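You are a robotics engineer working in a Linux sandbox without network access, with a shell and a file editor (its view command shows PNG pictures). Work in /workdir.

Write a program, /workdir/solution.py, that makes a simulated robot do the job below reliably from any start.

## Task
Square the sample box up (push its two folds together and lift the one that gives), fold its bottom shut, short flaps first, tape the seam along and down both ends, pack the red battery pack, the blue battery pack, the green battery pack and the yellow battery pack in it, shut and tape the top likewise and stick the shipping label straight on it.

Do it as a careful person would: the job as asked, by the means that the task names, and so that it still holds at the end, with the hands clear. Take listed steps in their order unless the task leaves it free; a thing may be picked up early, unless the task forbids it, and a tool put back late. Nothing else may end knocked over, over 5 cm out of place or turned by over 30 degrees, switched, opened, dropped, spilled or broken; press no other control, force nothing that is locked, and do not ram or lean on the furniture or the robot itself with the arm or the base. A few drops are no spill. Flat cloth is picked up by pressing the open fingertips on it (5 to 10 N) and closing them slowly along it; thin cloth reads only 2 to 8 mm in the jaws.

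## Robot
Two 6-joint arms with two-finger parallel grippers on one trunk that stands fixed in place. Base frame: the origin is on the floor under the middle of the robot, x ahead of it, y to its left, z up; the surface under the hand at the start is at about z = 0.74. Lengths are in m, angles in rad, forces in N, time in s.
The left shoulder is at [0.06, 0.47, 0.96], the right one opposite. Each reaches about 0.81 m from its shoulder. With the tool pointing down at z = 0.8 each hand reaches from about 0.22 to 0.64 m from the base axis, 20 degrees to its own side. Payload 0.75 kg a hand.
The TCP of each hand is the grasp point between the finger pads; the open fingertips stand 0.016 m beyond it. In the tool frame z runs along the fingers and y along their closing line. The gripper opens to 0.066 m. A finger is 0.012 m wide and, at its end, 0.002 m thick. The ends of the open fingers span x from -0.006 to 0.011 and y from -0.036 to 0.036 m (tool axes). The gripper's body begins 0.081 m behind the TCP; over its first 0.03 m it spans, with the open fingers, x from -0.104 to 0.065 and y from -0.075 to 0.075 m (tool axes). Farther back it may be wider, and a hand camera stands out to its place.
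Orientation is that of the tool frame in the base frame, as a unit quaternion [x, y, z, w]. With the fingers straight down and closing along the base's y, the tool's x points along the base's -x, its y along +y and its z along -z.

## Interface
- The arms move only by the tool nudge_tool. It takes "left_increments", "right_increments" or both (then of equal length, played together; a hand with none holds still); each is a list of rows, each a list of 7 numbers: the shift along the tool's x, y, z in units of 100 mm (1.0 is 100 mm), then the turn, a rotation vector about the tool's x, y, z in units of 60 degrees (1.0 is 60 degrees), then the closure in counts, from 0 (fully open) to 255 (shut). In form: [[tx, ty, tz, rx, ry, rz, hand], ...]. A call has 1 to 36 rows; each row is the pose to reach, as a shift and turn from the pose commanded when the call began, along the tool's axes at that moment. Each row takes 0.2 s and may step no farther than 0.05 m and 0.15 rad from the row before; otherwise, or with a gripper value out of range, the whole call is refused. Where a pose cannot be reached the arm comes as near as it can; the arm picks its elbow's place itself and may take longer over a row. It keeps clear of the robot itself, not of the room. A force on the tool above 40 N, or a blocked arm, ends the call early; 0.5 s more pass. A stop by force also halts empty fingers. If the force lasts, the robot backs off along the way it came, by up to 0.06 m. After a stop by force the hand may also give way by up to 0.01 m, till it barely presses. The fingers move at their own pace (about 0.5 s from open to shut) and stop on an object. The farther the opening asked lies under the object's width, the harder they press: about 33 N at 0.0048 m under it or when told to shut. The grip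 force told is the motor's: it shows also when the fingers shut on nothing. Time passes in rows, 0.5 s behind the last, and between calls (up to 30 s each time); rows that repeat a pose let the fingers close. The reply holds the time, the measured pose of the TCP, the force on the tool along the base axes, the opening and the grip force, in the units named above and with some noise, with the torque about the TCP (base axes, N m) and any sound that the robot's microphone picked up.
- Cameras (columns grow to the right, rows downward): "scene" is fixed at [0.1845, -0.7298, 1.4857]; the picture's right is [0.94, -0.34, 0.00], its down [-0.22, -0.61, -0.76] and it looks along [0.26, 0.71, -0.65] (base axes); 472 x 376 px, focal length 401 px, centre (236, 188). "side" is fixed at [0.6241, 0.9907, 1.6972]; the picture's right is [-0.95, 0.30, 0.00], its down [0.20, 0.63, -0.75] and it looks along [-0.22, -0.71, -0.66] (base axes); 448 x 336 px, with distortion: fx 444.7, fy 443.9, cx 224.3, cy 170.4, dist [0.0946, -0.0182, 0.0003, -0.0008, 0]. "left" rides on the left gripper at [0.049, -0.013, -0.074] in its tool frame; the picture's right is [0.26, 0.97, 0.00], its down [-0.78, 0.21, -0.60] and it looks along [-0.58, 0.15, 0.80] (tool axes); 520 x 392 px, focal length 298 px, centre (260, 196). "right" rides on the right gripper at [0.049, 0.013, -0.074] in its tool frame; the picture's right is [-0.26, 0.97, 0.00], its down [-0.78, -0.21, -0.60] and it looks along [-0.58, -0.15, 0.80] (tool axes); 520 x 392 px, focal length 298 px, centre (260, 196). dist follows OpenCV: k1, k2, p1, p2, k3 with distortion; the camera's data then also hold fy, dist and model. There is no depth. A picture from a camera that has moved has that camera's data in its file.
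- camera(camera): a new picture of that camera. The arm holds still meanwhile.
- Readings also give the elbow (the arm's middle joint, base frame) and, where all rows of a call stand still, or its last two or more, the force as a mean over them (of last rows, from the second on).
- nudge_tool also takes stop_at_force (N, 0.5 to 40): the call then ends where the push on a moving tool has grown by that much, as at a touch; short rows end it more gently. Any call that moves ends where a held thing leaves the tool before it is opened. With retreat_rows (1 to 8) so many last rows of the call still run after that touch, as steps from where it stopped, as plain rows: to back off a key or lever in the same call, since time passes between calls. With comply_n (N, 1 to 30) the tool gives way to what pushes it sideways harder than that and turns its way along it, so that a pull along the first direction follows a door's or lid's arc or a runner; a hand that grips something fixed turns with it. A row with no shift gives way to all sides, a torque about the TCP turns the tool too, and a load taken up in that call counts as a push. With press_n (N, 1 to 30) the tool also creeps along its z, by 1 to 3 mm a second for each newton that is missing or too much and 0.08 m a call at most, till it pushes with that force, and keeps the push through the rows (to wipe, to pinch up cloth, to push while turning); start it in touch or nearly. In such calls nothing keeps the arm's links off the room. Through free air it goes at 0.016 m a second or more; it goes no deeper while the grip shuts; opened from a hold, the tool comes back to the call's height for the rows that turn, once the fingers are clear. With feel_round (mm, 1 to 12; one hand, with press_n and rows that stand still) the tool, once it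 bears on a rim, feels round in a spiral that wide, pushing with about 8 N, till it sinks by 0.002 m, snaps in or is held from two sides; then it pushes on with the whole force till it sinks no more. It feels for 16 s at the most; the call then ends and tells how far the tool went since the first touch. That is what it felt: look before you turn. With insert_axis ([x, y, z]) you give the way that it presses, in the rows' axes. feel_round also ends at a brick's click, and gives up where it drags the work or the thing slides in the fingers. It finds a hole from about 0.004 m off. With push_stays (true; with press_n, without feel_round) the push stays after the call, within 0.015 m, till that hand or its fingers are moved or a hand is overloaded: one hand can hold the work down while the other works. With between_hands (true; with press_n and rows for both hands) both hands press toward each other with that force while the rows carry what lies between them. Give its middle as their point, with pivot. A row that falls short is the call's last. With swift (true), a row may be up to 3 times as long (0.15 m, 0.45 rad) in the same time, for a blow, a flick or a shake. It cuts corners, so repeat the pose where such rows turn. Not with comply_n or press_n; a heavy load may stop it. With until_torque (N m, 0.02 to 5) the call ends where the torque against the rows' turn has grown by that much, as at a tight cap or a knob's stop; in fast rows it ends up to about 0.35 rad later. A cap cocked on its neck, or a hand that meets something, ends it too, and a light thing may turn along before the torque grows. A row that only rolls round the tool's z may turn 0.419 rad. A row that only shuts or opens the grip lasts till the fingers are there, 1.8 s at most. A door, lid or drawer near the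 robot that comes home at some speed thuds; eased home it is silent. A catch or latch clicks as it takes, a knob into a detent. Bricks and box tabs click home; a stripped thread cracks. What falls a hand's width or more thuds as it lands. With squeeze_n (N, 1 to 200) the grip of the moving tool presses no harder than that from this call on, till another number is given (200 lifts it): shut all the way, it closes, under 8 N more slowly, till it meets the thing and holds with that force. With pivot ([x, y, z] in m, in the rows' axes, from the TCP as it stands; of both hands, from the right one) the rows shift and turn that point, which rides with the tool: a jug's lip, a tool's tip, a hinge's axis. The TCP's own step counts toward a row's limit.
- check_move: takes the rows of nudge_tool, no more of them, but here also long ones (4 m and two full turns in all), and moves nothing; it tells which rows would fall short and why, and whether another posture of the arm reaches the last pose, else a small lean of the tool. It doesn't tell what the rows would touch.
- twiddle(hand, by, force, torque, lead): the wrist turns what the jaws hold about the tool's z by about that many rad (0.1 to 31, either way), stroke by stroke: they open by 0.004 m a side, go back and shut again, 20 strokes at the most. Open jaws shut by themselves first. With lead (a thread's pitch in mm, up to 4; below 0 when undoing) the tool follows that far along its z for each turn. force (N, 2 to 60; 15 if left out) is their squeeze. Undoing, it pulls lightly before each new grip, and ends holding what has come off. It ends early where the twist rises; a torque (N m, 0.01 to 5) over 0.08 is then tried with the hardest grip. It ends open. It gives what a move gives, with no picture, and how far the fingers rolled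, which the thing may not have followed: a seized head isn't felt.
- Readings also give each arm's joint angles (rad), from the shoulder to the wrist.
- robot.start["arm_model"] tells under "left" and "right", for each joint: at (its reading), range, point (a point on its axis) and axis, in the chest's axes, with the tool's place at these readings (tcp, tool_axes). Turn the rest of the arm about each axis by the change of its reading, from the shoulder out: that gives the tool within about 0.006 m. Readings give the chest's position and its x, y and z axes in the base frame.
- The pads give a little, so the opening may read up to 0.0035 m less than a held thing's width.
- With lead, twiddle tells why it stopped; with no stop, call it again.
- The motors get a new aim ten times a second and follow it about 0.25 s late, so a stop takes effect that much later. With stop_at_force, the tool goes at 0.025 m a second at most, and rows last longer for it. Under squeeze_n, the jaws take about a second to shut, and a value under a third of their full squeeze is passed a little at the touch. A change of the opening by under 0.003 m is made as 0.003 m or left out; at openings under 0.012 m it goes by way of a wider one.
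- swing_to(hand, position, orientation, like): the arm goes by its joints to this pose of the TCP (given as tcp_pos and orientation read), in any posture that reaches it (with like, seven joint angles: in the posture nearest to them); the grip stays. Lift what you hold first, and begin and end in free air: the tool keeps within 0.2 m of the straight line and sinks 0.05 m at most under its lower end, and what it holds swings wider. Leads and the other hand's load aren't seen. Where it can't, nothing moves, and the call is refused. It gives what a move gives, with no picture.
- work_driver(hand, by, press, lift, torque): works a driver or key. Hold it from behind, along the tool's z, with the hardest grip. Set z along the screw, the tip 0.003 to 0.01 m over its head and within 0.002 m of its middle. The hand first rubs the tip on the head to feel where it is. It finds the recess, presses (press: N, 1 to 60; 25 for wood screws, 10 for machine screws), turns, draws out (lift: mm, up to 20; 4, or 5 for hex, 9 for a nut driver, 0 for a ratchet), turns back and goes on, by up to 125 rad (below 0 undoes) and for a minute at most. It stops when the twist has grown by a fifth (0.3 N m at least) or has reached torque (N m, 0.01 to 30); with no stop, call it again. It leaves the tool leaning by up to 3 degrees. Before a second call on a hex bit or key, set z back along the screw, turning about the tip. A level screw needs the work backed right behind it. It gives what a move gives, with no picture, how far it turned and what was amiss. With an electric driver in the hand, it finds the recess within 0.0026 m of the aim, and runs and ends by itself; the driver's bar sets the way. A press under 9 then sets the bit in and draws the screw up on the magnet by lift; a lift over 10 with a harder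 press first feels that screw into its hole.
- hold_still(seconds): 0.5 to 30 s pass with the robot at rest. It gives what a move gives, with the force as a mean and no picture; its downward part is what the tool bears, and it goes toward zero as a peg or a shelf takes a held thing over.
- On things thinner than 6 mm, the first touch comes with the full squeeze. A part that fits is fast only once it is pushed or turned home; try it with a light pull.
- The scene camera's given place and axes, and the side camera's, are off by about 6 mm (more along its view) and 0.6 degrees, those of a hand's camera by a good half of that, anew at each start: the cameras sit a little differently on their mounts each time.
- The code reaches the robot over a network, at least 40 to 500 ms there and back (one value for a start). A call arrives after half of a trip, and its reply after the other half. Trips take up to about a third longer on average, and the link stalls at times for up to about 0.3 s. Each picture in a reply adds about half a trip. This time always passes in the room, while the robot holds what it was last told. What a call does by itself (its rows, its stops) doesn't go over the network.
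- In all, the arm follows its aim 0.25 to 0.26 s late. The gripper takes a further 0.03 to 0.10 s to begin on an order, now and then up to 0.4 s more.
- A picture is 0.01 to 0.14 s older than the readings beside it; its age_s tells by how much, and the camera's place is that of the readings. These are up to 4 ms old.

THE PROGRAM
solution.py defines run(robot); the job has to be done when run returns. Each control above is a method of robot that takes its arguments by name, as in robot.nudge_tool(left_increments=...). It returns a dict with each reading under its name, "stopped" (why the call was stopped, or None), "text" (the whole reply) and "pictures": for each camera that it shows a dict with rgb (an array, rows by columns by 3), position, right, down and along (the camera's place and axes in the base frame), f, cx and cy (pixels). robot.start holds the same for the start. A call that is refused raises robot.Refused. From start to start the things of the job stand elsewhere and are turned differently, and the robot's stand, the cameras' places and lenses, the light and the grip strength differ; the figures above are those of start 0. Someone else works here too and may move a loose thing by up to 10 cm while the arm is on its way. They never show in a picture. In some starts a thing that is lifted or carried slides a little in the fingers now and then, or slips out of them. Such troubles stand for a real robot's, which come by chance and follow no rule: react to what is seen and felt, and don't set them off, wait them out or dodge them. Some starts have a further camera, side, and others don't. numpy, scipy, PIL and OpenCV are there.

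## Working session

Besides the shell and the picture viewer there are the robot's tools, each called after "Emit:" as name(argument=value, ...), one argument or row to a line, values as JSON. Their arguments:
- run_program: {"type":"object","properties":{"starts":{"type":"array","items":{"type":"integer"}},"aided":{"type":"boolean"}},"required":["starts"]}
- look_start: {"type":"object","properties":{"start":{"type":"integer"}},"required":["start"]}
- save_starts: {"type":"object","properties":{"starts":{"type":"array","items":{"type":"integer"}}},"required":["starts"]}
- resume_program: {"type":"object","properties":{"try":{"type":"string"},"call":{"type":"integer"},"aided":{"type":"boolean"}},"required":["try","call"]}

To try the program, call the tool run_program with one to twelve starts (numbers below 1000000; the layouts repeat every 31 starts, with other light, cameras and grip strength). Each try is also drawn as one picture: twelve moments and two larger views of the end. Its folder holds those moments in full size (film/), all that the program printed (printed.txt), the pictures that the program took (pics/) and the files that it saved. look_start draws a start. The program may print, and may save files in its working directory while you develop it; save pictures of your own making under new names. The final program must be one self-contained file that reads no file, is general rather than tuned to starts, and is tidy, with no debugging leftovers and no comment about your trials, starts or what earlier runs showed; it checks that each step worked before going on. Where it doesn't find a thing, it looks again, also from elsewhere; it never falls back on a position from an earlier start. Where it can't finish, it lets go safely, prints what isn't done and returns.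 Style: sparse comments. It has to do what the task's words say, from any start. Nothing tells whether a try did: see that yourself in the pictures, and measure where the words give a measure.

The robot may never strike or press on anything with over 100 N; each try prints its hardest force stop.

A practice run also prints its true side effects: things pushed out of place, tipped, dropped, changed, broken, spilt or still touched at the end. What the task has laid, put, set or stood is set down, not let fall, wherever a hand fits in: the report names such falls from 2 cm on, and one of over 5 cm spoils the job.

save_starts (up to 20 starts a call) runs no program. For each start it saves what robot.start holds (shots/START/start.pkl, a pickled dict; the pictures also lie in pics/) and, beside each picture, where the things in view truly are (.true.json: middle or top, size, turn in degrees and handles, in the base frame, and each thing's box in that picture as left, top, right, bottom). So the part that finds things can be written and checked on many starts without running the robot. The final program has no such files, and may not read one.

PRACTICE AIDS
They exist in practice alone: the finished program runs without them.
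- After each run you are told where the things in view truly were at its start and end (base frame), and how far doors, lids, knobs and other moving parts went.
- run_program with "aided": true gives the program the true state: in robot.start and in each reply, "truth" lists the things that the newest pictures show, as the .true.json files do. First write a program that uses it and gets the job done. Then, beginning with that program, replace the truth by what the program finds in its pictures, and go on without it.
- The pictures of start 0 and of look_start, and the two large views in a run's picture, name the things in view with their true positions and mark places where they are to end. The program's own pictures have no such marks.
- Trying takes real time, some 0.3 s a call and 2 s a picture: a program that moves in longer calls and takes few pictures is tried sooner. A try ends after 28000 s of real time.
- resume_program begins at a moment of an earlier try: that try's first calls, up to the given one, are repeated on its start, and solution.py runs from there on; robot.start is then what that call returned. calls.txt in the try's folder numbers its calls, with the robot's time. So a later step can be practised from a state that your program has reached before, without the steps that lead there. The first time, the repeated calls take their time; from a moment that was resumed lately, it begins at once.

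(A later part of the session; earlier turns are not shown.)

```bash
cd /workdir; sed -n 560,1141p p/e_job.py | cut -c1-200 | head -c 29500
```

```text
            self.bend_box()
        raise Trouble('the box is not square')

    def bend_box(self):
        """The left hand stops one fold; the right pushes the other up, then holds the box bent past square."""
        rig, x = self.rig, self.bench.at['box']
        s, first = turn(Z, x[2]) @ X, 90 - np.degrees(x[4])
        c = np.r_[x[:2], TABLE] - s * Carton.WIDE * np.sin(x[4])

        def stop(d, z):
            return tip(c + s * (d - Carton.LONG) + Z * z, lean(s, 35), -s, TIP - 0.001 * Y)

        def fold(angle):
            return c + s * (Carton.LONG + 0.15 * np.cos(rad(angle))) + Z * (Carton.BOARD + 0.15 * np.sin(rad(angle)))

        def prod(angle, out=0.0, z=0.0):
            depth = np.interp(angle, [12, 35], [0.0005, 0.013])
            return tip(fold(angle) + s * out + Z * z, lean(-s, 20), -s, TIP - 0.033 * Y - depth * Z)

        def pushed(angle, force):
            return prod(angle), force * unit(c - Carton.LONG * s + Z * Carton.BOARD - fold(angle))

        def roof(angle, lift=0.0):
            p = fold(angle) - s * np.interp(angle, [90, 120], [0.06, 0.056]) + Z * (Carton.BOARD + lift)
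            T = tip(p, lean(-s, np.interp(angle, [100, 125], [14, 7])), -s, TIP + 0.033 * Y)
            return about(fold(angle), turn(Z, rad(20))) @ T

        self.both({'left': [[stop(-0.005, 0.08), stop(0, 0)]],
                   'right': [[prod(first, 0.01, 0.07), prod(first), roof(90), roof(140)]]}, (SHUT, OPEN))
        rig.follow({'left': stop(-0.007, 0.008), 'right': prod(first, 0.012, 0.004)}, step=0.01)
        rig.settle(*HANDS)
        rig.follow({'left': [stop(-0.005, 0), (stop(-0.005, 0), -4 * Z)], 'right': [prod(first, 0.006)] * 2}, step=0.004)
        rig.settle('right')
        c = c - s * 0.004
        S = stop(-0.001, 0)
        self.expected = [(Carton('side'), np.r_[(c + s * Carton.WIDE * np.sin(a))[:2], x[2], 0, a, np.zeros(4)])
                         for a in rad([0, -9, 9, 20, 35, 50, 65])]

        def squeeze(*stations):
            """Gives the distance between the folds."""
            for angle, force in stations:
                rig.follow({'left': (S, max(0, force - 3) * s - 4 * Z), 'right': pushed(angle, force)}, step=0.004)
            return np.linalg.norm(apply(rig.now('left'), TIP) - apply(rig.now('right'), TIP - 0.033 * Y))

        def gives(start, force):
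            squeeze((start, 0))
            rig.steer('right', s)
            if squeeze((start, force)) - squeeze((6, force), (12, 0.8 * force), (25, 8)) > 0.0035:
                return True
            squeeze((12, 8), (2, 8), (2, 0))
            return False

        if first < 8 and not any(gives(*way) for way in ((2, 18), (1.4, 22), (2.6, 24))):
            raise Trouble('neither fold of the box gives')
        rig.follow({'left': [(S, -4 * Z)] * 4, 'right': [pushed(angle, 4) for angle in np.linspace(max(first, 40), 82, 4)]},
                   step=0.01)
        rig.follow({'right': [(roof(85), -2 * s), (roof(85), -2 * s - 5 * Z)]}, step=0.005)
        rig.follow({'left': [stop(-0.002, 0.002), stop(-0.05, 0.05), stop(-0.13, 0.2)]})
        for angle, force in ((95, 5), (110, 3), (125, 1), (137, 0)):
            rig.follow({'right': [(roof(angle - 7), -force * Z - s), (roof(angle), -force * Z)]}, step=0.01)
        rig.wait(np.clip(0.5 * (90 - first), 1, 5))
        rig.follow({'right': [roof(125, 0.002), roof(110, 0.005), roof(100, 0.015), roof(100, 0.08)]}, step=0.008)
        self.find_box()

    def tipping(self, model, goal, hold, way):
        """The motions of the box, the way from it to the left hand, and each hand's choice of holds and paths."""
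        B, G = self.bench.place('box'), model.place(goal)
        lengthwise = abs(B[1, 0]) > 0.7
        n = unit((B[:3, 0] if lengthwise else B[:3, 1]) * [1, 1, 0])
        n, half = n * np.sign(n[1]), HALF_LENGTH if lengthwise else HALF_WIDTH
        c = apply(B, hold)
        spin = wrap(goal[2] - np.arctan2(n[1], n[0]), np.pi / 2)
        end = G[:3, 3] + turn(Z, spin) @ turn(n, way * np.pi / 2) @ (c - B[:3, 3])
        level = TABLE + 0.172 if way else c[2] + 0.012
        stations = [(c + 0.012 * Z, 0), *[([0.355, c[1] + (end[1] - c[1]) * t, level], t) for t in np.linspace(0, 1, 7)],
                    (end + 0.012 * Z, 1), (end, 1)]
        motions = [pose(p, turn(Z, spin * t) @ turn(n, way * np.pi / 2 * t)) @ pose(-c) for p, t in stations]
        d, holds, paths = lean(np.cross(n, Z), 15 + 45 * way), {h: [] for h in HANDS}, {h: [] for h in HANDS}
        for (h, k), slant, flip in product(SIDE.items(), (25, 33, 40), (1, -1)):
            z, y = d * np.sin(rad(slant)) - k * n * np.cos(rad(slant)), flip * np.cross(d, n)
            point = np.array([0.009 if frame(z, y)[:, 0] @ n * k < 0 else -0.003, 0, 0.016])
            T = tip(c + k * n * half, z, y, point)
            holds[h].append((T, point))
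            paths[h].append([shift(T, k * n * 0.04 + Z * 0.1), T, *[M @ T for M in motions],
                             motions[-1] @ shift(T, k * n * 0.012)])
        return motions, n, holds, paths

    def tip_box(self, model, station, hold, way, *beyond):
        """Takes the box between both hands, tips it a quarter turn away (1), back (-1) or not at all, and sets it
        down as near the station as fits. Beyond is what it would be if it tipped on by itself."""
        rig, self.berth, plans = self.rig, None, []
        for dy in (0, -0.03, -0.06, -0.09, -0.12, 0.03):
            goal = np.r_[station + Y * dy, np.zeros(6)]
            tipping = self.tipping(model, goal, hold, way)
            with suppress(Trouble):
                plans.append((40 * abs(dy) + sum(cost for *_, cost in self.choices(tipping[-1]).values()), goal, *tipping))
        if not plans:
            raise Trouble('there is no room to turn the box over')
        _, goal, motions, n, holds, paths = min(plans, key=lambda e: e[0])
        taken, T, force = self.both(paths, (SHUT, OPEN)), {}, 9 if model.other_end else 7
        self.expected = [(model, goal)] + [(other, goal + np.eye(9)[2] * yaw) for other, yaw in beyond]
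        for h in HANDS:
            T[h], rig.arm[h].point = holds[h][taken[h]]

        def squeezed(M):
            return {h: (M @ T[h], -force * k * M[:3, :3] @ n) for h, k in SIDE.items()}

        rig.follow({h: shift(T[h], k * n * 0.012) for h, k in SIDE.items()})
        rig.settle(*HANDS, near=0.002)
        rig.follow({h: [T[h], squeezed(np.eye(4))[h]] for h in HANDS}, step=0.005)
        rig.follow({h: [squeezed(M)[h] for M in motions[:-1]] for h in HANDS}, step=0.012, swing=0.07)
        down = motions[-1]
        for h in HANDS:
            rig.steer(h, down[:3, :3] @ n)
        rig.follow(squeezed(down), step=0.004, rest=1)
        rig.follow({h: [shift(down @ T[h], k * down[:3, :3] @ n * y + Z * z) for y, z in ((0, 0), (0.012, 0), (0.04, 0.1))]
                    for h, k in SIDE.items()}, step=0.012)
        for h in HANDS:
            rig.arm[h].point = TIP
        self.find_box()

    def stand_up(self):
        for _ in range(4):
            if self.bench.model['box'].stance == 'upright':
                return
            if abs(wrap(self.at('box')[2] - np.pi / 2, np.pi)) > 0.36:
                self.tip_box(Carton('side'), FOLD_STATION * [1, 1, np.sign(wrap(self.at('box')[2]))], 0 * Z, 0)
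            else:
                self.tip_box(Carton('upright'), FOLD_STATION, 0 * Z, 1)
        raise Trouble('the box does not stand up')

    def turn_over(self):
        """From bottom up on to its end, and on to its bottom."""
        on_end, upright = Carton('end', 90), Carton('upright', 90)
        for _ in range(6):
            model, (_, y, yaw) = self.bench.model['box'], self.at('box')
            if model.stance == 'end':
                way = int(np.sign(np.cos(yaw)))
                self.tip_box(upright, self.station(), -0.015 * Z, way, (on_end, np.pi * (way > 0)))
            elif not model.other_end:
                self.tip_box(on_end, np.array([0.35, y, 0]), -0.015 * Z, 1, (upright, 0))
            else:
                return
        raise Trouble('the box does not turn over')

    def station(self):
        """The place for packing, shifted if the tape gun would come near the label feeder."""
        spots = PACK_STATION + np.outer(np.arange(-4, 5) * 0.01, Y)
        heads = np.array([apply(flat(*x), dots((0.02, 0.035), 0.01) + X * (HALF_LENGTH + 0.035)) for x in spots])
        room = self.label_room(heads).min(1)
        return spots[np.argmin(np.abs(spots - PACK_STATION)[:, 1] + 3 * np.maximum(0, 0.012 - room))]

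    def open_box(self):
        return flat(*self.station()), (0.114, 0.127, 1)

    def slide_box(self, station):
        """Slides and turns the standing box by one long flap."""
        self.berth = station
        for _ in range(4):
            top, a, b = self.rim()
            here, model, x = self.at('box'), self.bench.model['box'], self.bench.at['box']
            goal = np.r_[station[:2], here[2] + wrap(station[2] - here[2] - 0.7, np.pi) + 0.7]
            if (np.abs(here - goal) < [0.008, 0.012, 0.06]).all():
                return
            holds = []
            for (side, angle), k in product(zip((b, -b), rad(self.flaps())), (1, -1)):
                T = tip(top + side * 0.0768 - lean(side, np.degrees(angle)) * 0.05, lean(side, np.degrees(angle) * 0.8), k * side)
                holds.append((T, 3 * abs(angle)))
            self.expected = [(model, np.r_[station, x[3:] if abs(goal[2] - station[2]) < 1 else x[[3, 4, 6, 5, 8, 7]]]),
                             (model, np.r_[(here + goal) / 2, x[3:]])]
            way = np.linspace(here, goal, 5)[1:]
            if abs(goal[2] - here[2]) > 0.3:
                way[:3, 0] -= np.clip(0.165 - self.label_room(way * [1, 1, 0] + Z * TABLE).min(), 0, 0.03)
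            self.slide('box', holds, way, 110 if self.flaps()[:2].max() < 25 else 160)
            self.find_box()
        raise Trouble('the box does not come to its place')

    def fold_short_flaps(self):
        for attempt in range(4):
            if self.flaps()[2:].min() > 87 - attempt:
                return
            self.bend_short_flaps()
        raise Trouble('a short flap stands up again')

    def bend_short_flaps(self):
        """Both are held bent far in, so that they stay down."""
        rig = self.rig
        top, a, b = self.rim()
        top, first = top - Z * (Carton.RIM - Carton.LOW_RIM), np.clip(self.flaps()[2:].min() - 5, 0, 80)
        ends = {self.nearer(top + a): a, OTHER[self.nearer(top + a)]: -a}

        def press(h, angle, way=None):
            e, radius, (flip, more) = ends[h], np.interp(angle, [60, 130], [0.055, 0.042]), way or taken[h]
            n = e * np.cos(rad(angle)) + Z * np.sin(rad(angle))
            z = lean(-e, np.interp(angle, [95, 145], [20, 4]))
            if e[0] > 0.7:
                z = a * np.tan(rad(np.interp(angle, [0, 90, 130], [8, 0, -3]))) - Z
                z = z - SIDE[h] * b * np.tan(rad(more + np.interp(angle, [0, 60, 130], [32, 24, 14])))
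            p = top + e * 0.1118 + (Z * np.cos(rad(angle)) - e * np.sin(rad(angle))) * radius + n * 0.003
            return tip(p, z, flip * a), -n * 0.16 / radius

        def outside_flap(h, z, way=None):
            T, force = press(h, first, way)
            return shift(T, Z * z - 0.015 * unit(force))

        ways = list(product((1, -1), (0, 4)))
        paths = {h: [[outside_flap(h, 0.03 + first / 1500, way), outside_flap(h, 0, way)]
                     + [press(h, angle, way)[0] for angle in np.linspace(first, 152, 6)] for way in ways] for h in HANDS}
        taken = {h: ways[k] for h, k in self.both(paths, (SHUT, SHUT)).items()}
        self.expect(short=90)
        rig.follow({h: outside_flap(h, 0) for h in HANDS})
        rig.settle(*HANDS, near=0.002)
        rig.follow({h: [press(h, angle) for angle in np.linspace(first, 90, 7)] for h in HANDS}, step=0.008)
        for h in HANDS:
            rig.steer(h, Z)
        rig.follow({h: [press(h, angle) for angle in np.linspace(100, 152, 6)] for h in HANDS}, step=0.008)
        rig.wait(5 if first < 45 else 2)
        rig.follow({h: [press(h, 125)[0], press(h, 100)[0], shift(press(h, 90)[0], Z * 0.1 + k * Y * 0.04)]
                    for h, k in SIDE.items()}, step=0.01)
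        self.find_box()

    def on_long_flap(self, h, angle, outer, slant):
        """The tool pose with the fingertips on the outer or inner face of a long flap, and the way to push."""
        top, a, b = self.rim()
        e = SIDE[h] * b
        n = (e * np.cos(rad(angle)) + Z * np.sin(rad(angle))) * (1 if outer else -1)
        p = top + e * 0.0768 + (Z * np.cos(rad(angle)) - e * np.sin(rad(angle))) * 0.055 + n * (0.002 if outer else 0.004)
        return tip(p, lean(-e, slant), b), -n

    def fold_long_flaps(self):
        rig, first = self.rig, self.flaps()[:2].min()

        def press(h, angle, force=None):
            T, way = self.on_long_flap(h, angle, True, np.interp(angle, [-45, 0, 60], [55, 35, 30]))
            return T, way * (5 * np.clip((angle - first) / 60 + 0.1, 0, 1) if force is None else force)

        def off(h, y, z):
            return shift(press(h, first)[0], SIDE[h] * self.rim()[2] * y + Z * z)

        self.both({h: [[off(h, 0.05, 0.04), press(h, first)[0], press(h, 90)[0]]] for h in HANDS}, (SHUT, SHUT))
        self.expect(long=50, short=90)
        rig.follow({h: [off(h, 0.04, 0), shift(press(h, first)[0], -0.008 * press(h, first, 1)[1])] for h in HANDS})
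        rig.settle(*HANDS, near=0.002)
        rig.follow({h: [press(h, angle) for angle in np.linspace(first, 80, 13)] + [press(h, 90), press(h, 90, 11)]
                    for h in HANDS}, step=0.008, rest=1)
        rig.follow({h: [press(h, angle)[0] for angle in (85, 65, 45)] + [shift(press(h, 45)[0], Z * 0.06 + k * Y * 0.1)]
                    for h, k in SIDE.items()}, step=0.012)
        self.find_box()
        if self.flaps()[:2].min() < 38:
            raise Trouble('a long flap stands up again')

    def spread_long_flaps(self):
        rig = self.rig

        def press(h, angle):
            T, way = self.on_long_flap(h, angle, False, np.interp(angle, [-60, 0], [35, 20]))
            return T, way * 4 * np.clip(-angle / 50, 0, 1)

        def inside(h, z):
            return shift(press(h, 0)[0], Z * z - SIDE[h] * self.rim()[2] * 0.012)

        self.both({h: [[inside(h, 0.05), inside(h, 0), press(h, -85)[0]]] for h in HANDS}, (SHUT, SHUT))
        self.expect(long=-40)
        rig.settle(*HANDS, near=0.002)
        rig.follow({h: [inside(h, 0)] + [press(h, angle) for angle in np.linspace(0, -85, 9)] for h in HANDS},
                   step=0.008, rest=1)
        rig.follow({h: [press(h, -60)[0], press(h, -38)[0], up(press(h, -25)[0], 0.07)] for h in HANDS}, step=0.012)
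        self.find_box()
        if self.flaps()[:2].max() > -25:
            raise Trouble('the long flaps are not spread')

    # ------------------------------------------------------------ tape

    def find_gun(self):
        """Its home goes along with it if someone else has moved it. Should it stand on edge, it is laid down."""
        before = self.at('gun')
        for _ in range(4):
            if not self.bench.find('gun', *[(model, self.bench.at['gun']) for model in (Gun(), StandingGun())], hands=['right']):
                break
            self.lay_down('gun', Gun(), 0.033, 0.085)
        else:
            raise Trouble('the tape gun does not lie down')
        if not self.gun_handled:
            self.gun_home = (before if self.gun_home is None else self.gun_home) + self.at('gun') - before
        self.gun_handled = False

    def gun_off(self, x):
        return gap(flat(*x), flat(*self.at('gun')))

    @staticmethod
    def gun_way(x, H):
        """Tool poses that lift the gun from x and roll it upright, low over the table."""
        G, aside = flat(*x), Y * np.clip(-0.42 - x[1], 0, 0.15)
        return [shift(G @ about(HeldGun.PINCH, turn(X, share * np.pi / 2)), Z * z + aside * share) @ inv(H)
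                for z, share in ((0, 0), (0.02, 0), (0.035, 0.15), (0.05, 0.3), (0.08, 0.65), (0.11, 1))]

    def handy(self, x, limit):
        """The nearest place, turned from x by up to the limit, from which the wrist can roll the gun upright."""
        arm = self.rig.arm['right']
        for angle in rad(np.arange(0, limit + 1, 3)):
            turned = plan(flat(*x) @ about(HeldGun.PINCH, turn(Z, angle)))
            way = self.gun_way(turned, HeldGun.GRIPPED)
            for q in arm.postures(way[0]):
                Q = arm.track(q, way)
                if Q is not None and q[3] > 0 and q[4] > 0.2 and arm.margin(Q) > 0.15:
                    return turned, q
        return None, None

    def slide_gun(self, goal):
        if goal is None:
            raise Trouble('the tape gun is out of reach')
        G, here = self.bench.place('gun'), self.at('gun')
        holds = [(G @ tip(HeldGun.PINCH + [along, 0, 0.005], lean(X, tilt), k * Y), abs(tilt) / 20 - 20 * along)
                 for along, tilt, k in product((-0.015, -0.05), (0, 12, 25, 40, -12), (1, -1)) if tilt >= 0 or along < -0.03]
        self.gun_handled = True
        way = np.linspace(here, here + [*(goal - here)[:2], wrap(goal[2] - here[2])], 3)[1:]
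        self.bench.note('gun', self.bench.model['gun'], np.r_[self.slide('gun', holds, way, 50), 0])

    def take_gun(self):
        rig, h = self.rig, 'right'
        for _ in range(6):
            self.find_gun()
            x, q = self.handy(self.at('gun'), 9)
            if q is None or self.gun_off(self.gun_home)[0] > 0.05:
                self.slide_gun(self.handy(self.gun_home, 60)[0])
                continue
            way = self.gun_way(x, HeldGun.GRIPPED)
            over, near = (shift(way[0], Z * z - 0.03 * way[0][:3, 2]) for z in (0.085, 0.04))
            if self.approach('gun', (h, [over, near]), rig.arm[h].nearest(rig.arm[h].postures(over), q)):
                break
        else:
            raise Trouble('the tape gun is not where it was seen')
        rig.jaws(h, 50)
        rig.follow({h: way[0]}, step=0.008)
        rig.settle(h)
        self.gun_handled, self.holding[h] = True, self.return_gun
        self.bench.note('gun', self.bench.model['gun'], np.r_[x, 0])
        rig.jaws(h, SHUT)
        self.hold_gun(HeldGun.GRIPPED)
        rig.blocks['gun'] = []
        rig.follow({h: way[1:]}, step=0.01)
        self.gun_rest = rig.goal[h]

    def hold_gun(self, H):
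        arm = self.rig.arm['right']
        if not 0.016 < self.rig.width['right'] < 0.028:
            raise Trouble('the tape gun is not in the fingers')
        self.gun = H
        arm.carry(np.c_[apply(H, Gun.BALLS[:, :3]), Gun.BALLS[:, 3]], 4.0, apply(H, [0.02, 0, 0.025]))
        arm.point = apply(H, Gun.ROLLER)

    def measure_gun(self):
        view = self.rig.shoot('right')[0]
        view.place = self.rig.arm['right'].eye
        model = HeldGun(self.gun)
        x, share = snap([view], model, np.zeros(6), model.spread, (25, 15, 8, 5, 3))
        self.hold_gun(model.place(x))

    def return_gun(self):
        rig, h = self.rig, 'right'
        arm, way = rig.arm[h], self.gun_way(self.at('gun'), self.gun)
        if rig.width[h] > 0.012:
            if gap(rig.aim(h), way[-1])[0] > 0.2:
                rig.go(h, arm.nearest(arm.postures(way[-1]), self.gun_rest), step=0.025)
            rig.follow({h: way[-2:0:-1]}, step=0.01)
            rig.settle(h)
            rig.follow({h: way[0]}, step=0.004, rest=1)
        else:
            self.bench.note('gun', self.bench.model['gun'], np.r_[apply(rig.now(h), self.gun[:3, 3])[:2], self.at('gun')[2], 0])
        self.holding.pop(h, None)
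        arm.carry()
        arm.point = TIP
        rig.jaws(h, 50)
        rig.follow({h: shift(rig.aim(h), 0.085 * Z - 0.03 * rig.aim(h)[:3, 2])})
        self.bench.note('gun', self.bench.model['gun'], self.bench.at['gun'])

    def stow_gun(self):
        for _ in range(4):
            self.find_gun()
            if (self.gun_off(self.gun_home) < [0.03, rad(20)]).all():
                return
            self.slide_gun(self.gun_home)
        raise Trouble('the tape gun is not back in its place')

    def sealed(self):
        _, a, b = self.rim()
        return self.taped('left', -a, lean(a, 38)) and self.taped('right', a, lean(b - 0.6 * a, 58))

    def shut_box(self):
        return StiffCarton('upright', np.degrees(self.bench.model['box'].other_end)), np.r_[self.bench.at['box'][:5], [np.pi / 2] * 4]

    def tape(self):
        """The box has no berth any more once a strip lies on it."""
        if self.berth is not None and (gap(flat(*self.at('box')), flat(*self.berth)) > [0.022, 0.09]).any():
            self.slide_box(self.berth)
        if self.berth is not None or not self.sealed():
            self.lay_strip()
            self.find_box()
            if not self.sealed():
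                raise Trouble('the tape does not hold the seam and both ends')
        self.bench.note('box', *self.shut_box())

    def lay_strip(self):
        """Up the far end, along the seam while the left hand holds the flaps, and down the near end."""
        rig, h, radius, force = self.rig, 'right', 0.012, 6
        top, a, b = self.rim()
        top, W = top + Z * Carton.BOARD / 2, HALF_LENGTH + radius

        def roll(d, z, pitch, along=0.0, down=0.0):
            R = turn(b, rad(pitch)) @ np.column_stack([a, Z, -b])
            return pose(top + a * d + Z * z - R @ Gun.ROLLER, R) @ inv(self.gun), a * along - Z * down

        def run(*stations, step=0.004, rest=0, pressing=None):
            rig.follow({h: [roll(*station) for station in stations]}, step=step, swing=0.06, rest=rest)
            if pressing is None:
                rig.settle(h, tries=2, near=0.0015)
            else:
                rig.steer(h, pressing)

        def astride(z):
            return tip(top - a * 0.015 + Z * z, lean(a, 40), b, [-0.003, 0, 0.016])

        def beside(k, y, z):
            return tip(top + b * y + Z * z, lean(-b, 40), k * a)

        rig.park('left')
        self.take_gun()
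        start = shift(roll(0.13, 0.06, 60)[0], -b * 0.15)
        postures = [q for q in rig.arm[h].postures(start) if q[4] > 0]
        if not postures:
            raise Trouble('the seam is out of reach')
        rig.go(h, postures[0], step=0.025)
        self.measure_gun()
        for checked in (False, True):
            rig.enter('left', [[astride(0.07), astride(0)]], OPEN, skip=['box'])
            if checked or self.confirm_box(['left']):
                break
        rig.settle('left', near=0.002)
        self.expected = [self.shut_box()]
        rig.follow({'left': [astride(0.045), (astride(0.015), -6 * Z)]}, step=0.008)
        rig.steer('left', Z)
        rig.follow({'left': [(astride(0), -10 * Z), (astride(0), -15 * Z)]}, step=0.006)
        run((0.14, 0.055, 68), (W + 0.01, 0.025, 74), step=0.02)
        run((W + 0.008, -0.01, 78), (W + 0.007, -0.036, 82), step=0.008)
        run((W, -0.036, 82), (W, -0.036, 82, -force), rest=2, pressing=a)
        for z, pitch in ((-0.022, 81), (-0.008, 78)):
            run((W, z, pitch, -force, -1), step=0.003, pressing=a)
        run((W, -0.006, 78), (W, radius + 0.002, 75))
        run((W - 0.017, radius + 0.003, 75))
        run((W - 0.017, radius, 75), (W - 0.017, radius, 75, 0, force), rest=1, pressing=Z)
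        self.berth = None
        for d in (0.085, 0.055):
            run((d, radius, 75, -1, force), step=0.005, pressing=Z)
        rig.follow({'left': [astride(0.005), shift(astride(0.04), -a * 0.02)]}, step=0.01)
        k, q, _ = rig.choose('left', [[beside(k, 0.09, 0.04), beside(k, 0.056, 0)] for k in (1, -1)], skip=['box', h])
        k = (1, -1)[k]
        rig.sweep('left', q, grip=OPEN)
        rig.follow({'left': beside(k, 0.056, 0.02)})
        rig.settle('left', tries=1, near=0.002)
        rig.follow({'left': [beside(k, 0.056, 0.002), (beside(k, 0.056, 0.002), -12 * Z)]}, step=0.006)
        for d, pitch in ((0.02, 70), (-0.02, 63), (-0.055, 55), (-0.085, 45), (-0.108, 35)):
            run((d, radius, pitch, -1, force), step=0.006, pressing=Z)
        run((-0.11, radius, 35), (-W - 0.003, radius, 35), (-W - 0.003, -0.008, 35))
        run((-W, -0.008, 35), (-W, -0.008, 35, force), rest=1, pressing=a)
        for z in (-0.026, -0.045):
            run((-W, z, 35, force, 1), pressing=a)
        rig.follow({h: [roll(-W, -0.045, 35), roll(-W - 0.008, -0.041, 35), roll(-W - 0.012, 0.085, 35)]}, step=0.01)
        rig.follow({'left': [beside(k, 0.056, 0.01), beside(k, 0.17, 0.1)]})
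        self.return_gun()

    def taped(self, h, end, way):
        """Whether the strip, deeper in colour than the card, lies down this end and, clear of glare, on the seam beyond."""
        top, _, b = self.rim()
        corner = top + end * HALF_LENGTH + Z * Carton.BOARD / 2
        view = self.rig.look(h, corner, way, 0.24)
        tone = np.log(cv2.GaussianBlur(view.rgb, (0, 0), 1) + np.float32(6))

        def depth(line, *offsets):
            points = np.vstack([line + b * y for y in offsets])
            values = sample(tone[..., 0] - tone[..., 2], view.project(points))[view.shows(points)]
            return np.median(values) if len(values) > 4 else np.nan

        def covered(along, near, far):
            line = corner - np.outer(np.linspace(near, far, 9), along)
            card = depth(line, -0.06, -0.045, 0.045, 0.06)
            return [not depth(line, y, y * 1.6) < card + 0.15 for y in (-0.007, 0.007)]

        return all(covered(end, 0.1, 0.16) + covered(end, 0.16, 0.21)) and any(covered(Z, 0.014, 0.028))

    # ------------------------------------------------------------ label

    def label_paths(self):
        """Ways to draw the label off its feeder, more steeply if the box is near, and to lay it on the box."""
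        L, options = self.bench.place('label'), []
        middle = flat(*self.at('box'), self.rim()[0][2] + Carton.BOARD / 2) @ pose(0.02 * X)
        for h, k, pitch, yaw in product(HANDS, (1, -1), (65, 55, 45, 35), (0, 12, 24)):
            way = turn(Z, rad(-SIDE[h] * yaw)) @ X
            top = middle @ pose(np.clip(0.015 * SIDE[h] - middle[1, 3], -0.03, 0.03) * Y)

            def held(d, z, pitch):
                return tip([d, 0, z], lean(way, pitch), k * Z)

            A = L @ held(-0.048, 0, pitch)
            draw = [up(shift(A, -0.045 * A[:3, 2]), 0.04), shift(A, -0.025 * A[:3, 2]), A]
            draw += [L @ held(-0.048 - d, z + t * (65 - pitch) / 1000, pitch + t * (63 - pitch))
                     for d, z, t in ((0.015, 0.01, 0.15), (0.04, 0.03, 0.5), (0.08, 0.05, 0.85), (0.12, 0.11, 1))]
            lay = [top @ held(d, z, 63)
                   for d, z in ((-0.031, 0.1), (-0.031, 0.065), (-0.039, 0.045), (-0.045, 0.02), (-0.048, 0.007))]
            away = [top @ held(*station) for station in ((-0.059, 0.008, 60), (-0.066, 0.018, 54), (-0.072, 0.06, 50))]
            room = min((outside(block, apply(T, Arm.BODY[:, :3])) - Arm.BODY[:, 3]).min()
                       for T in draw for block in self.rig.blocks['box'])
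            options.append((h, draw + lay + away, (65 - pitch) / 15 + yaw / 12 + 200 * max(0, 0.018 - room), top))
        return options

    def stick_label(self):
        rig, bench = self.rig, self.bench
        for _ in range(3):
            bench.find('label', hands=[self.nearer(bench.place('label')[:3, 3])])
            option, q = self.easiest(self.label_paths(), ['label'])
            if not option:
                raise Trouble('the label is out of reach')
            if self.approach('label', option, q):
                break
        else:
            raise Trouble('the label is not where it was seen')
        h, path, _, goal = option
        other, draw, lay, away = OTHER[h], path[:8], path[8:12], path[12:]
        rig.jaws(h, 155)
        rig.follow({h: draw[2]}, step=0.008)
        rig.settle(h)
        rig.jaws(h, SHUT)
        rig.follow({h: draw[3:]}, step=0.008)
        rig.settle(h)
        rig.follow({h: lay}, step=0.005)
        rig.settle(h, tries=1)

        def dab(k, slant, d, y, z):
            return goal @ tip([d, y, z], lean(SIDE[h] * Y, slant), k * X)

        ways = list(product((1, -1), (15, 30, 45)))
        places = (-0.025, 0), (-0.046, 0), (-0.046, 0.025), (-0.046, -0.025), (0.045, -0.025), (0.045, 0.025)
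        way = ways[rig.enter(other, [[dab(*way, 0.035, 0, 0.06)] + [dab(*way, *p, 0) for p in places] for way in ways],
                             SHUT, [slant / 30 for _, slant in ways], ['box', h])]

        def press(d, y):
            rig.follow({other: [dab(*way, d, y, 0.012), dab(*way, d, y, 0), (dab(*way, d, y, 0), -7 * Z)]}, step=0.008, rest=1)

        def lift(d, y):
            rig.follow({other: [dab(*way, d, y, 0), dab(*way, d, y, 0.012)]})

        press(0.04, 0)
        lift(0.04, 0)
        press(0.004, 0)
        rig.jaws(h, 215)
        rig.follow({h: away}, step=0.005)
        lift(0.004, 0)
        rig.follow({other: dab(*way, 0.035, 0, 0.02)})
        rig.park(h)
        for d, y in places:
            press(d, y)
            lift(d, y)
        rig.follow({other: dab(*way, 0.035, 0, 0.07)})
        rig.park(other)
        rig.blocks['feeder'] = rig.blocks['label']
        bench.find('label', (Label(goal[2, 3] - TABLE), np.r_[plan(goal), 0]), hands=[h])
        if abs(wrap(self.at('label')[2] - plan(goal)[2], np.pi)) > rad(10):
            print('the label is not straight')

    def steps(self):
        def closing(
```

View /workdir/v/a.png

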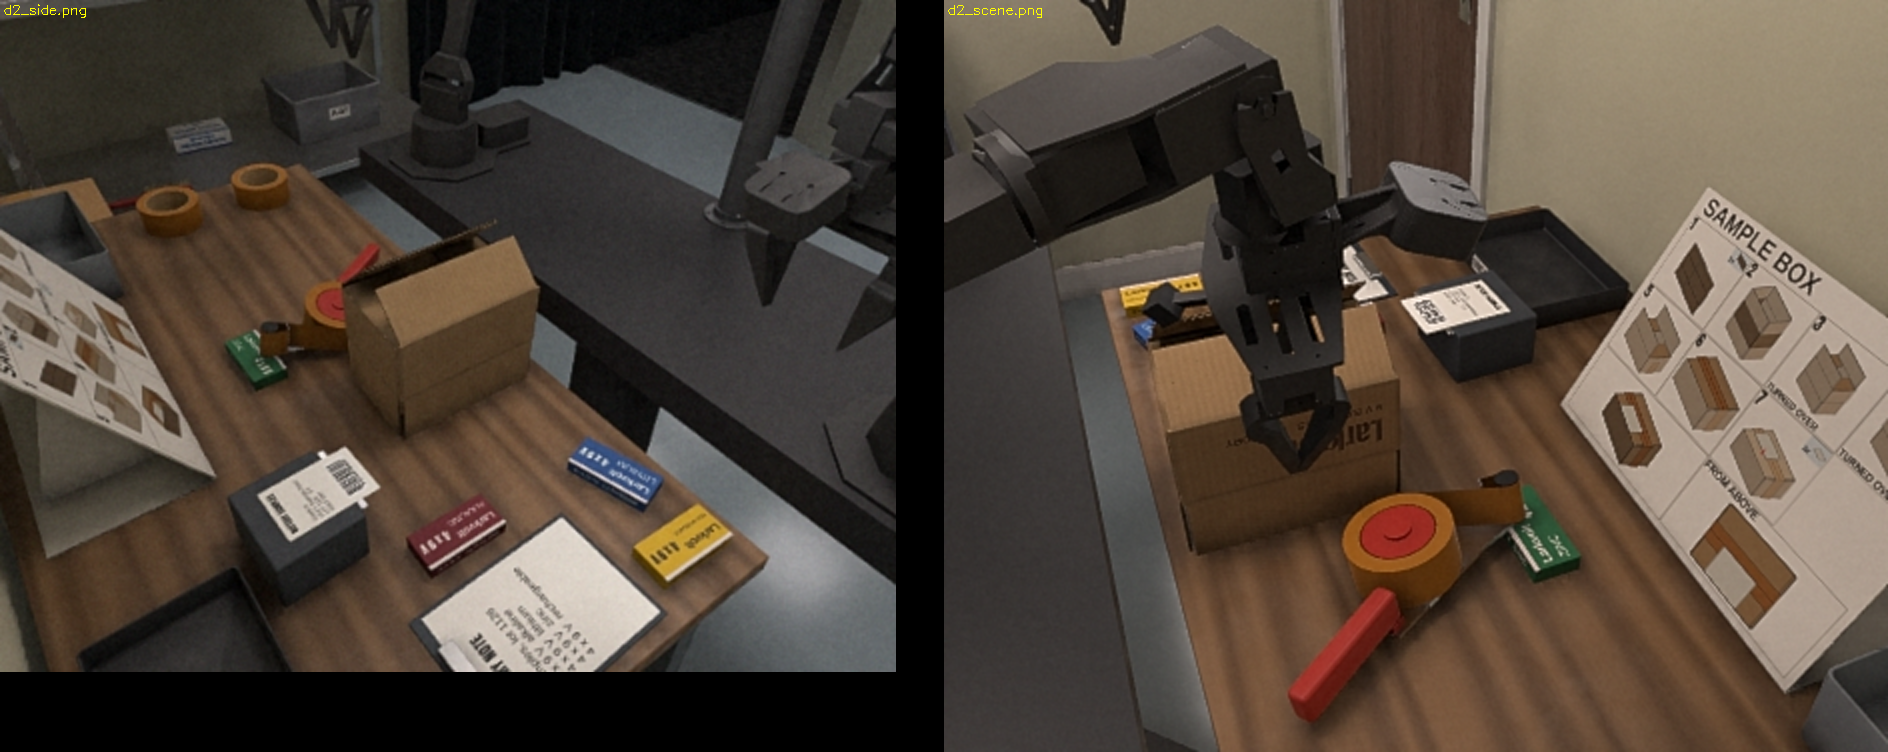

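```bash
cd /workdir; cat p/b_rig.py; sed -n 1118,1141p p/e_job.py
```

```text
class Rig:
    """Both arms, commanded in calibrated base coordinates, with a force that the fingertips are to exert."""

    def __init__(self, robot):
        self.robot = robot
        self.arm = {h: Arm(h) for h in HANDS}
        self.q, self.width = {}, {}
        self.take(robot.start)
        self.sent, self.goal, self.trim, self.heading, self.push = {}, {}, {}, {}, {}
        self.grip = {h: OPEN for h in HANDS}
        self.blocks = {'platform': [(pose([0, 0, 0.44]), [0.185, 0.6, 0.405])],
                       'back row': [(pose([0.98, 0, 0.74]), [0.3, 1.0, 0.09]), (pose([1.03, 0, 0.74]), [0.3, 1.0, 0.3])]}
        self.lens = {}
        for h, arm in self.arm.items():
            self.lens[h] = arm.eye = inv(arm.fk(self.q[h])) @ camera_pose(robot.start['pictures'][h])
        self.floor = 0.86
        self.random = np.random.default_rng(0)
        self.adrift = set()
        for h in HANDS:
            self.restart(h, self.q[h])

    def restart(self, h, q):
        self.sent[h] = self.goal[h] = q
        self.trim[h], self.heading[h], self.push[h] = np.zeros(6), np.zeros(6), np.zeros(3)

    def take(self, reply):
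        self.last = reply
        for h, arm in self.arm.items():
            rough = np.delete(reply[h + '_joint angles'], 2)
            T = pose(reply[h + '_tcp_pos'], Rot.from_quat(reply[h + '_orientation']).as_matrix())
            q = arm.nearest(arm.ik(T), rough)
            self.q[h] = q if q is not None and np.abs(q - rough).max() < 0.01 else rough
            self.width[h] = reply[h + '_width']

    def now(self, h):
        return self.arm[h].tool(self.q[h])

    def aim(self, h):
        return self.arm[h].tool(self.goal[h])

    def miss(self, h):
        point = self.arm[h].point
        return apply(self.now(h), point) - apply(self.aim(h), point)

    def force(self, h):
        return np.array(self.last[h + '_wrist_force'])

    def commands(self, h, track, pushes):
        """The postures to command so that the soft joints follow the track."""
        out = [self.sent[h]]
        for q, push in zip(track, pushes):
            self.heading[h] = np.clip(self.heading[h] + (q - self.goal[h]) / 0.006, -1, 1)
            self.goal[h], self.push[h] = q, push
            out.append(q + self.trim[h] + self.arm[h].lead(q, self.heading[h], push))
        return np.array(out)

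    def play(self, tracks, grips=None, pushes=None):
        """Runs joint tracks of equal length."""
        self.grip.update(grips or {})
        commands = {h: self.commands(h, track, pushes[h] if pushes else [self.push[h]] * len(track))
                    for h, track in tracks.items()}
        sizes = np.max([[gap(self.arm[h].fk(a), self.arm[h].fk(b)) / [0.046, 0.14] for a, b in zip(Q, Q[1:])]
                        for h, Q in commands.items()], (0, 2))
        times = [(k, (i + 1) / n) for k, n in enumerate(sizes.astype(int) + 1) for i in range(n)]
        for first in range(0, len(times), 36):
            rows = {}
            for h, Q in commands.items():
                back, rows[h] = inv(self.arm[h].fk(self.sent[h])), []
                for k, t in times[first:first + 36]:
                    self.sent[h] = Q[k] * (1 - t) + Q[k + 1] * t
                    D = back @ self.arm[h].fk(self.sent[h])
                    rows[h].append(np.r_[D[:3, 3] * 10, rotvec(D[:3, :3]) * 3 / np.pi, self.grip[h]].tolist())
            self.call('nudge_tool', tracks, **{h + '_increments': rows[h] for h in rows})

    def call(self, control, hands, **arguments):
        """After a call that ends early, the commanded pose is known only roughly until the arm has swung."""
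        try:
            self.take(getattr(self.robot, control)(**arguments))
            if self.last['stopped']:
                raise Trouble(self.last['stopped'])
            if 'out of reach' in self.last['text']:
                raise FellShort('a pose was out of reach')
        except (Trouble, self.robot.Refused) as cause:
            for h in hands:
                self.restart(h, self.q[h])
                self.adrift.add(h)
            raise cause if isinstance(cause, Trouble) else Trouble(str(cause))

    def follow(self, paths, step=0.02, swing=0.08, rest=0):
        """Moves in straight lines through stations, each a pose or a (pose, force); both hands keep in step."""
        legs = {h: [(self.aim(h), self.push[h])] + [S if isinstance(S, tuple) else (S, np.zeros(3))
                                                    for S in (P if isinstance(P, list) else [P])]
                for h, P in paths.items()}
        poses, pushes = {h: [] for h in legs}, {h: [] for h in legs}
        for k in range(1, len(next(iter(legs.values())))):
            sizes = [(*gap(P[k - 1][0], P[k][0]), np.linalg.norm(P[k][1] - P[k - 1][1])) for P in legs.values()]
            n = max(1, int(np.ceil((np.array(sizes) / [step, swing, 3.0]).max() - 1e-6)))
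            for (h, P), t in product(legs.items(), np.arange(1, n + 1) / n):
                poses[h].append(blend(P[k - 1][0], P[k][0], t))
                pushes[h].append(P[k - 1][1] * (1 - t) + P[k][1] * t)
        tracks = {h: self.arm[h].track(self.goal[h], P + P[-1:] * rest) for h, P in poses.items()}
        for h, track in tracks.items():
            if track is None:
                raise Trouble('the %s hand cannot reach %s' % (h, poses[h][-1][:3, 3].round(2)))
        self.play(tracks, None, {h: F + F[-1:] * rest for h, F in pushes.items()})

    def sweep(self, h, *postures, grip=None, step=0.035):
        """Moves along straight lines in joint space."""
        arm, track = self.arm[h], [self.goal[h]]
        for q in postures:
            fine = np.linspace(track[-1], q, 9)
            sizes = [gap(arm.fk(a), arm.fk(b)) / [step, step * 3.3] for a, b in zip(fine, fine[1:])]
            n = max(1, int(np.ceil(8 * max(np.max(sizes), np.abs(fine[1] - fine[0]).max() / 0.16))))
            track += list(np.linspace(track[-1], q, n + 1)[1:])
        self.trim[h], self.push[h] = self.trim[h] * 0.5, np.zeros(3)
        self.play({h: track[1:]}, None if grip is None else {h: grip})

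    def settle(self, *hands, tries=3, near=0.0012):
        """Trims the command until the readings agree with the goal."""
        for _ in range(tries):
            off = [h for h in hands if (gap(self.now(h), self.aim(h)) > [near, near * 10]).any()]
            if not off:
                break
            for h in off:
                self.trim[h] = np.clip(self.trim[h] + 0.8 * (self.goal[h] - self.q[h]), -0.06, 0.06)
            self.play({h: [self.goal[h]] for h in off})

    def steer(self, h, free):
        """Trims away the error of the working point, except along the way in which it presses."""
        arm, e = self.arm[h], -self.miss(h)
        w = rotvec(self.aim(h)[:3, :3] @ self.now(h)[:3, :3].T)
        q = self.goal[h] + arm.offsets
        J = np.vstack([arm.levers(q, arm.point).T, 0.15 * arm.joints(q)[1].T])
        step = np.linalg.solve(J.T @ J + 1e-4 * np.eye(6), J.T @ np.r_[e - free * (e @ free), w * 0.15])
        self.trim[h] = np.clip(self.trim[h] + 0.7 * step, -0.06, 0.06)

    def wait(self, seconds):
        self.take(self.robot.hold_still(seconds=float(seconds)))

    def jaws(self, h, count):
        self.play({h: [self.goal[h]] * 2}, {h: count})

    def room(self, h, Q, floor=None, fingers=True, skip=()):
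        """The least distance from things and from the other arm, for each posture."""
        centres, radii = self.arm[h].balls(Q, self.width[h], fingers)
        d = centres[..., 2] - (self.floor if floor is None else floor)
        for name, blocks in self.blocks.items():
            for block in blocks * (name not in skip):
                d = np.minimum(d, outside(block, centres))
        if OTHER[h] not in skip:
            others, sizes = self.arm[OTHER[h]].balls(self.goal[OTHER[h]], self.width[OTHER[h]])
            d = np.minimum(d, (np.linalg.norm(centres[:, :, None] - others[0], axis=-1) - sizes).min(-1) - 0.005)
        return np.minimum((d - radii).min(1), self.arm[h].own_room(Q))

    def route(self, h, q):
        """A clear way: straight in the joints, in a low arch with a load, else the shortest through random postures."""
        arm, start = self.arm[h], self.goal[h]
        ends = self.room(h, [start, q])

        def clear(way):
            Q = np.vstack([np.linspace(a, b, int(np.abs(b - a).max() / 0.04) + 2) for a, b in zip(way, way[1:])])
            need = np.min([end - 0.002 + 0.06 * np.abs(Q - e).max(1) for end, e in zip(ends, (start, q))], 0)
            return (self.room(h, Q) >= np.minimum(need, 0.025)).all()

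        def between(t, spread):
            noise = self.random.normal(size=6) * [0.5, 0.5, 0.5, 1, 1, 0.7] - [0.4, 0.5, 0, 0, 0, 0]
            return np.clip(start + (q - start) * t + noise * spread, arm.LOW + 0.05, arm.HIGH - 0.05)

        def arch(rise, t):
            middle = start + (q - start) * t
            a, m, b = (apply(arm.tool(e), TIP) for e in (start, middle, q))
            return arm.moved(middle, a + (b - a) * t + Z * rise * np.sin(np.pi * t) - m)

        if clear([start, q]):
            return [q]
        for rise in np.arange(0, 0.2, 0.025) if arm.weight else []:
            way = [start, *[arch(rise, t) for t in np.arange(1, 6) / 6], q]
            if arm.margin(np.array(way)) > 0.03 and clear(way):
                return way[1:]
        for spread in (0.3, 0.6, 1.0, 1.5):
            ways = [[start, between(self.random.random(), spread), q] for _ in range(120)]
            ways += [[start, between(0.1, spread), between(0.9, spread), q] for _ in range(240)]
            for way in sorted(ways, key=lambda w: np.linalg.norm(np.diff(w, axis=0), axis=1).sum()):
                if self.room(h, way[1:-1]).min() > 0.015 and clear(way):
                    return way[1:]
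        raise Trouble('there is no clear way for the %s hand' % h)

    def go(self, h, q, grip=None, step=0.035):
        """Moves through free air, by swinging the joints where the wrist does not follow."""
        with suppress(FellShort):
            self.sweep(h, *self.route(h, q), grip=grip, step=step)
        if np.abs(self.q[h] - q).max() > 0.3:
            self.restart(h, self.q[h])
            self.adrift.add(h)
        if h in self.adrift:
            for via in self.route(h, q):
                T = self.arm[h].fk(via)
                self.call('swing_to', [h], hand=h, position=T[:3, 3].tolist(), like=np.insert(via, 2, 0).tolist(),
                          orientation=Rot.from_matrix(T[:3, :3]).as_quat().tolist())
                self.restart(h, via)
            self.adrift.remove(h)

    def choose(self, h, paths, costs=None, skip=()):
        """Of several paths, each starting in free air: the index of the easiest, its first posture and its cost."""
        arm, fixed, found = self.arm[h], {'platform', 'back row'}, []
        for k, path in enumerate(paths):
            path = path[:1] + [blend(A, B, t) for A, B in zip(path, path[1:])
                               for t in np.linspace(0, 1, 2 + int(max(gap(A, B) / [0.09, 0.5])))[1:]]
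            for q in arm.postures(path[0]):
                Q = arm.track(q, path)
                if Q is None or arm.margin(Q) < 0.025 or np.abs(np.diff(Q[:, 3], prepend=q[3])).max() > 1.2:
                    continue
                air = self.room(h, Q[0], skip=[name for name in skip if name in HANDS])[0]
                loose = min(self.room(h, Q, 0, False, {*skip, *fixed}).min(),
                            self.room(h, Q, 0, True, {*self.blocks} - {'label'} | {*skip, *HANDS}).min())
                room = min(air, self.room(h, Q, TABLE + 0.01, False, {*self.blocks} - fixed | {*HANDS}).min()), loose
                cost = np.abs(q - self.goal[h]) @ [0.2, 0.2, 0.2, 0.3, 0.2, 0.15] + 0.3 * np.abs(Q[:, 3]).max()
                cost += 10 * max(0, 0.25 - arm.margin(Q)) + 5 * max(0, 0.35 - np.abs(Q[:, 4]).min())
                cost += 200 * sum(max(0, 0.012 - d) for d in room) + 0.3 * np.abs(np.diff(Q[:, 3], prepend=q[3])).max()
                if min(room) > -0.004:
                    found.append((k, q, cost + (0 if costs is None else costs[k])))
        if not found:
            raise Trouble('the %s hand cannot get to its work' % h)
        return min(found, key=lambda e: e[2])

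    def enter(self, h, paths, grip=None, costs=None, skip=()):
        k, q, _ = self.choose(h, paths, costs, skip)
        self.go(h, q, grip)
        return k

    def park(self, h):
        self.go(h, np.array([0.35, -0.35, 1.75, 0, 1.65, 0.35]), OPEN)

    def shoot(self, h):
        """A picture with the fingers and the other arm masked out, and the posture that it was taken in."""
        arm, other = self.arm[h], OTHER[h]
        self.play({h: [self.goal[h]] * 3})
        picture = self.robot.camera(camera=h)['pictures'][h]
        q = arm.nearest(arm.ik(camera_pose(picture) @ inv(self.lens[h])), self.q[h])
        q = self.q[h] if q is None or np.abs(q - self.q[h]).max() > 0.05 else q
        view = View(picture, arm.tool(q) @ arm.eye)
        if self.grip[h] == OPEN:
            view.free *= arm.free
        centres, radii = self.arm[other].balls(self.q[other], self.width[other])
        depths = apply(inv(view.place), centres[0])[:, 2]
        for uv, radius, depth in zip(view.project(centres[0]), radii, depths):
            if depth > 0.05:
                cv2.circle(view.free, tuple(map(int, uv)), int((radius + 0.01) / depth * view.f), 0, -1)
        return view, q

    def look(self, h, target, way=None, far=0.28):
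        """A view of the target from a place that is easy to reach, if possible along the given way."""
        arm, paths, costs = self.arm[h], [], []
        sight, headings = arm.eye[:3, :3] @ unit([0, -0.15, 1]), np.arange(18) * np.pi / 9
        turns = [turn(Z, a) @ frame(lean(X, pitch), Y) for a, pitch in product(headings, (-20, -5, 10))]
        if way is not None and way[2] > -0.6:
            turns = [frame(way, turn(way, a) @ Z) @ frame(sight, Y).T for a in headings]
        for R, more in product(turns, (0, 0.06)):
            paths.append([pose(target - R @ (sight * (far + more) + arm.eye[:3, 3]), R)])
            costs.append(3 * more + (-0.6 * R[2, 0] if way is None else 3 * np.linalg.norm(R @ sight - way)))
        self.enter(h, paths, OPEN, costs)
        return self.shoot(h)[0]
        for d, y in places:
            press(d, y)
            lift(d, y)
        rig.follow({other: dab(*way, 0.035, 0, 0.07)})
        rig.park(other)
        rig.blocks['feeder'] = rig.blocks['label']
        bench.find('label', (Label(goal[2, 3] - TABLE), np.r_[plan(goal), 0]), hands=[h])
        if abs(wrap(self.at('label')[2] - plan(goal)[2], np.pi)) > rad(10):
            print('the label is not straight')

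    def steps(self):
        def closing(end):
            return [('fold the short %s flaps' % end, self.fold_short_flaps),
                    *[('turn the box for taping', self.slide_box, TAPE_STATION)] * (end == 'bottom'),
                    ('fold the long %s flaps' % end, self.fold_long_flaps), ('tape the ' + end, self.tape),
                    ('put the tape gun back', self.stow_gun)]

        return [('find the things', self.bench.survey), ('clear the place for the box', self.tidy, self.in_the_way),
                ('bring the box to its place', self.bring_box), ('fetch the far packs', self.tidy, self.far_off),
                ('square the box up', self.square), ('stand the box bottom up', self.stand_up), *closing('bottom'),
                ('turn the box over', self.turn_over), ('place the box for packing', lambda: self.slide_box(self.station())),
                ('spread the top flaps', self.spread_long_flaps),
                *[('pack the %s battery pack' % name, self.pack, name) for name in PACKS], *closing('top'),
                ('stick the label on', self.stick_label)]
```

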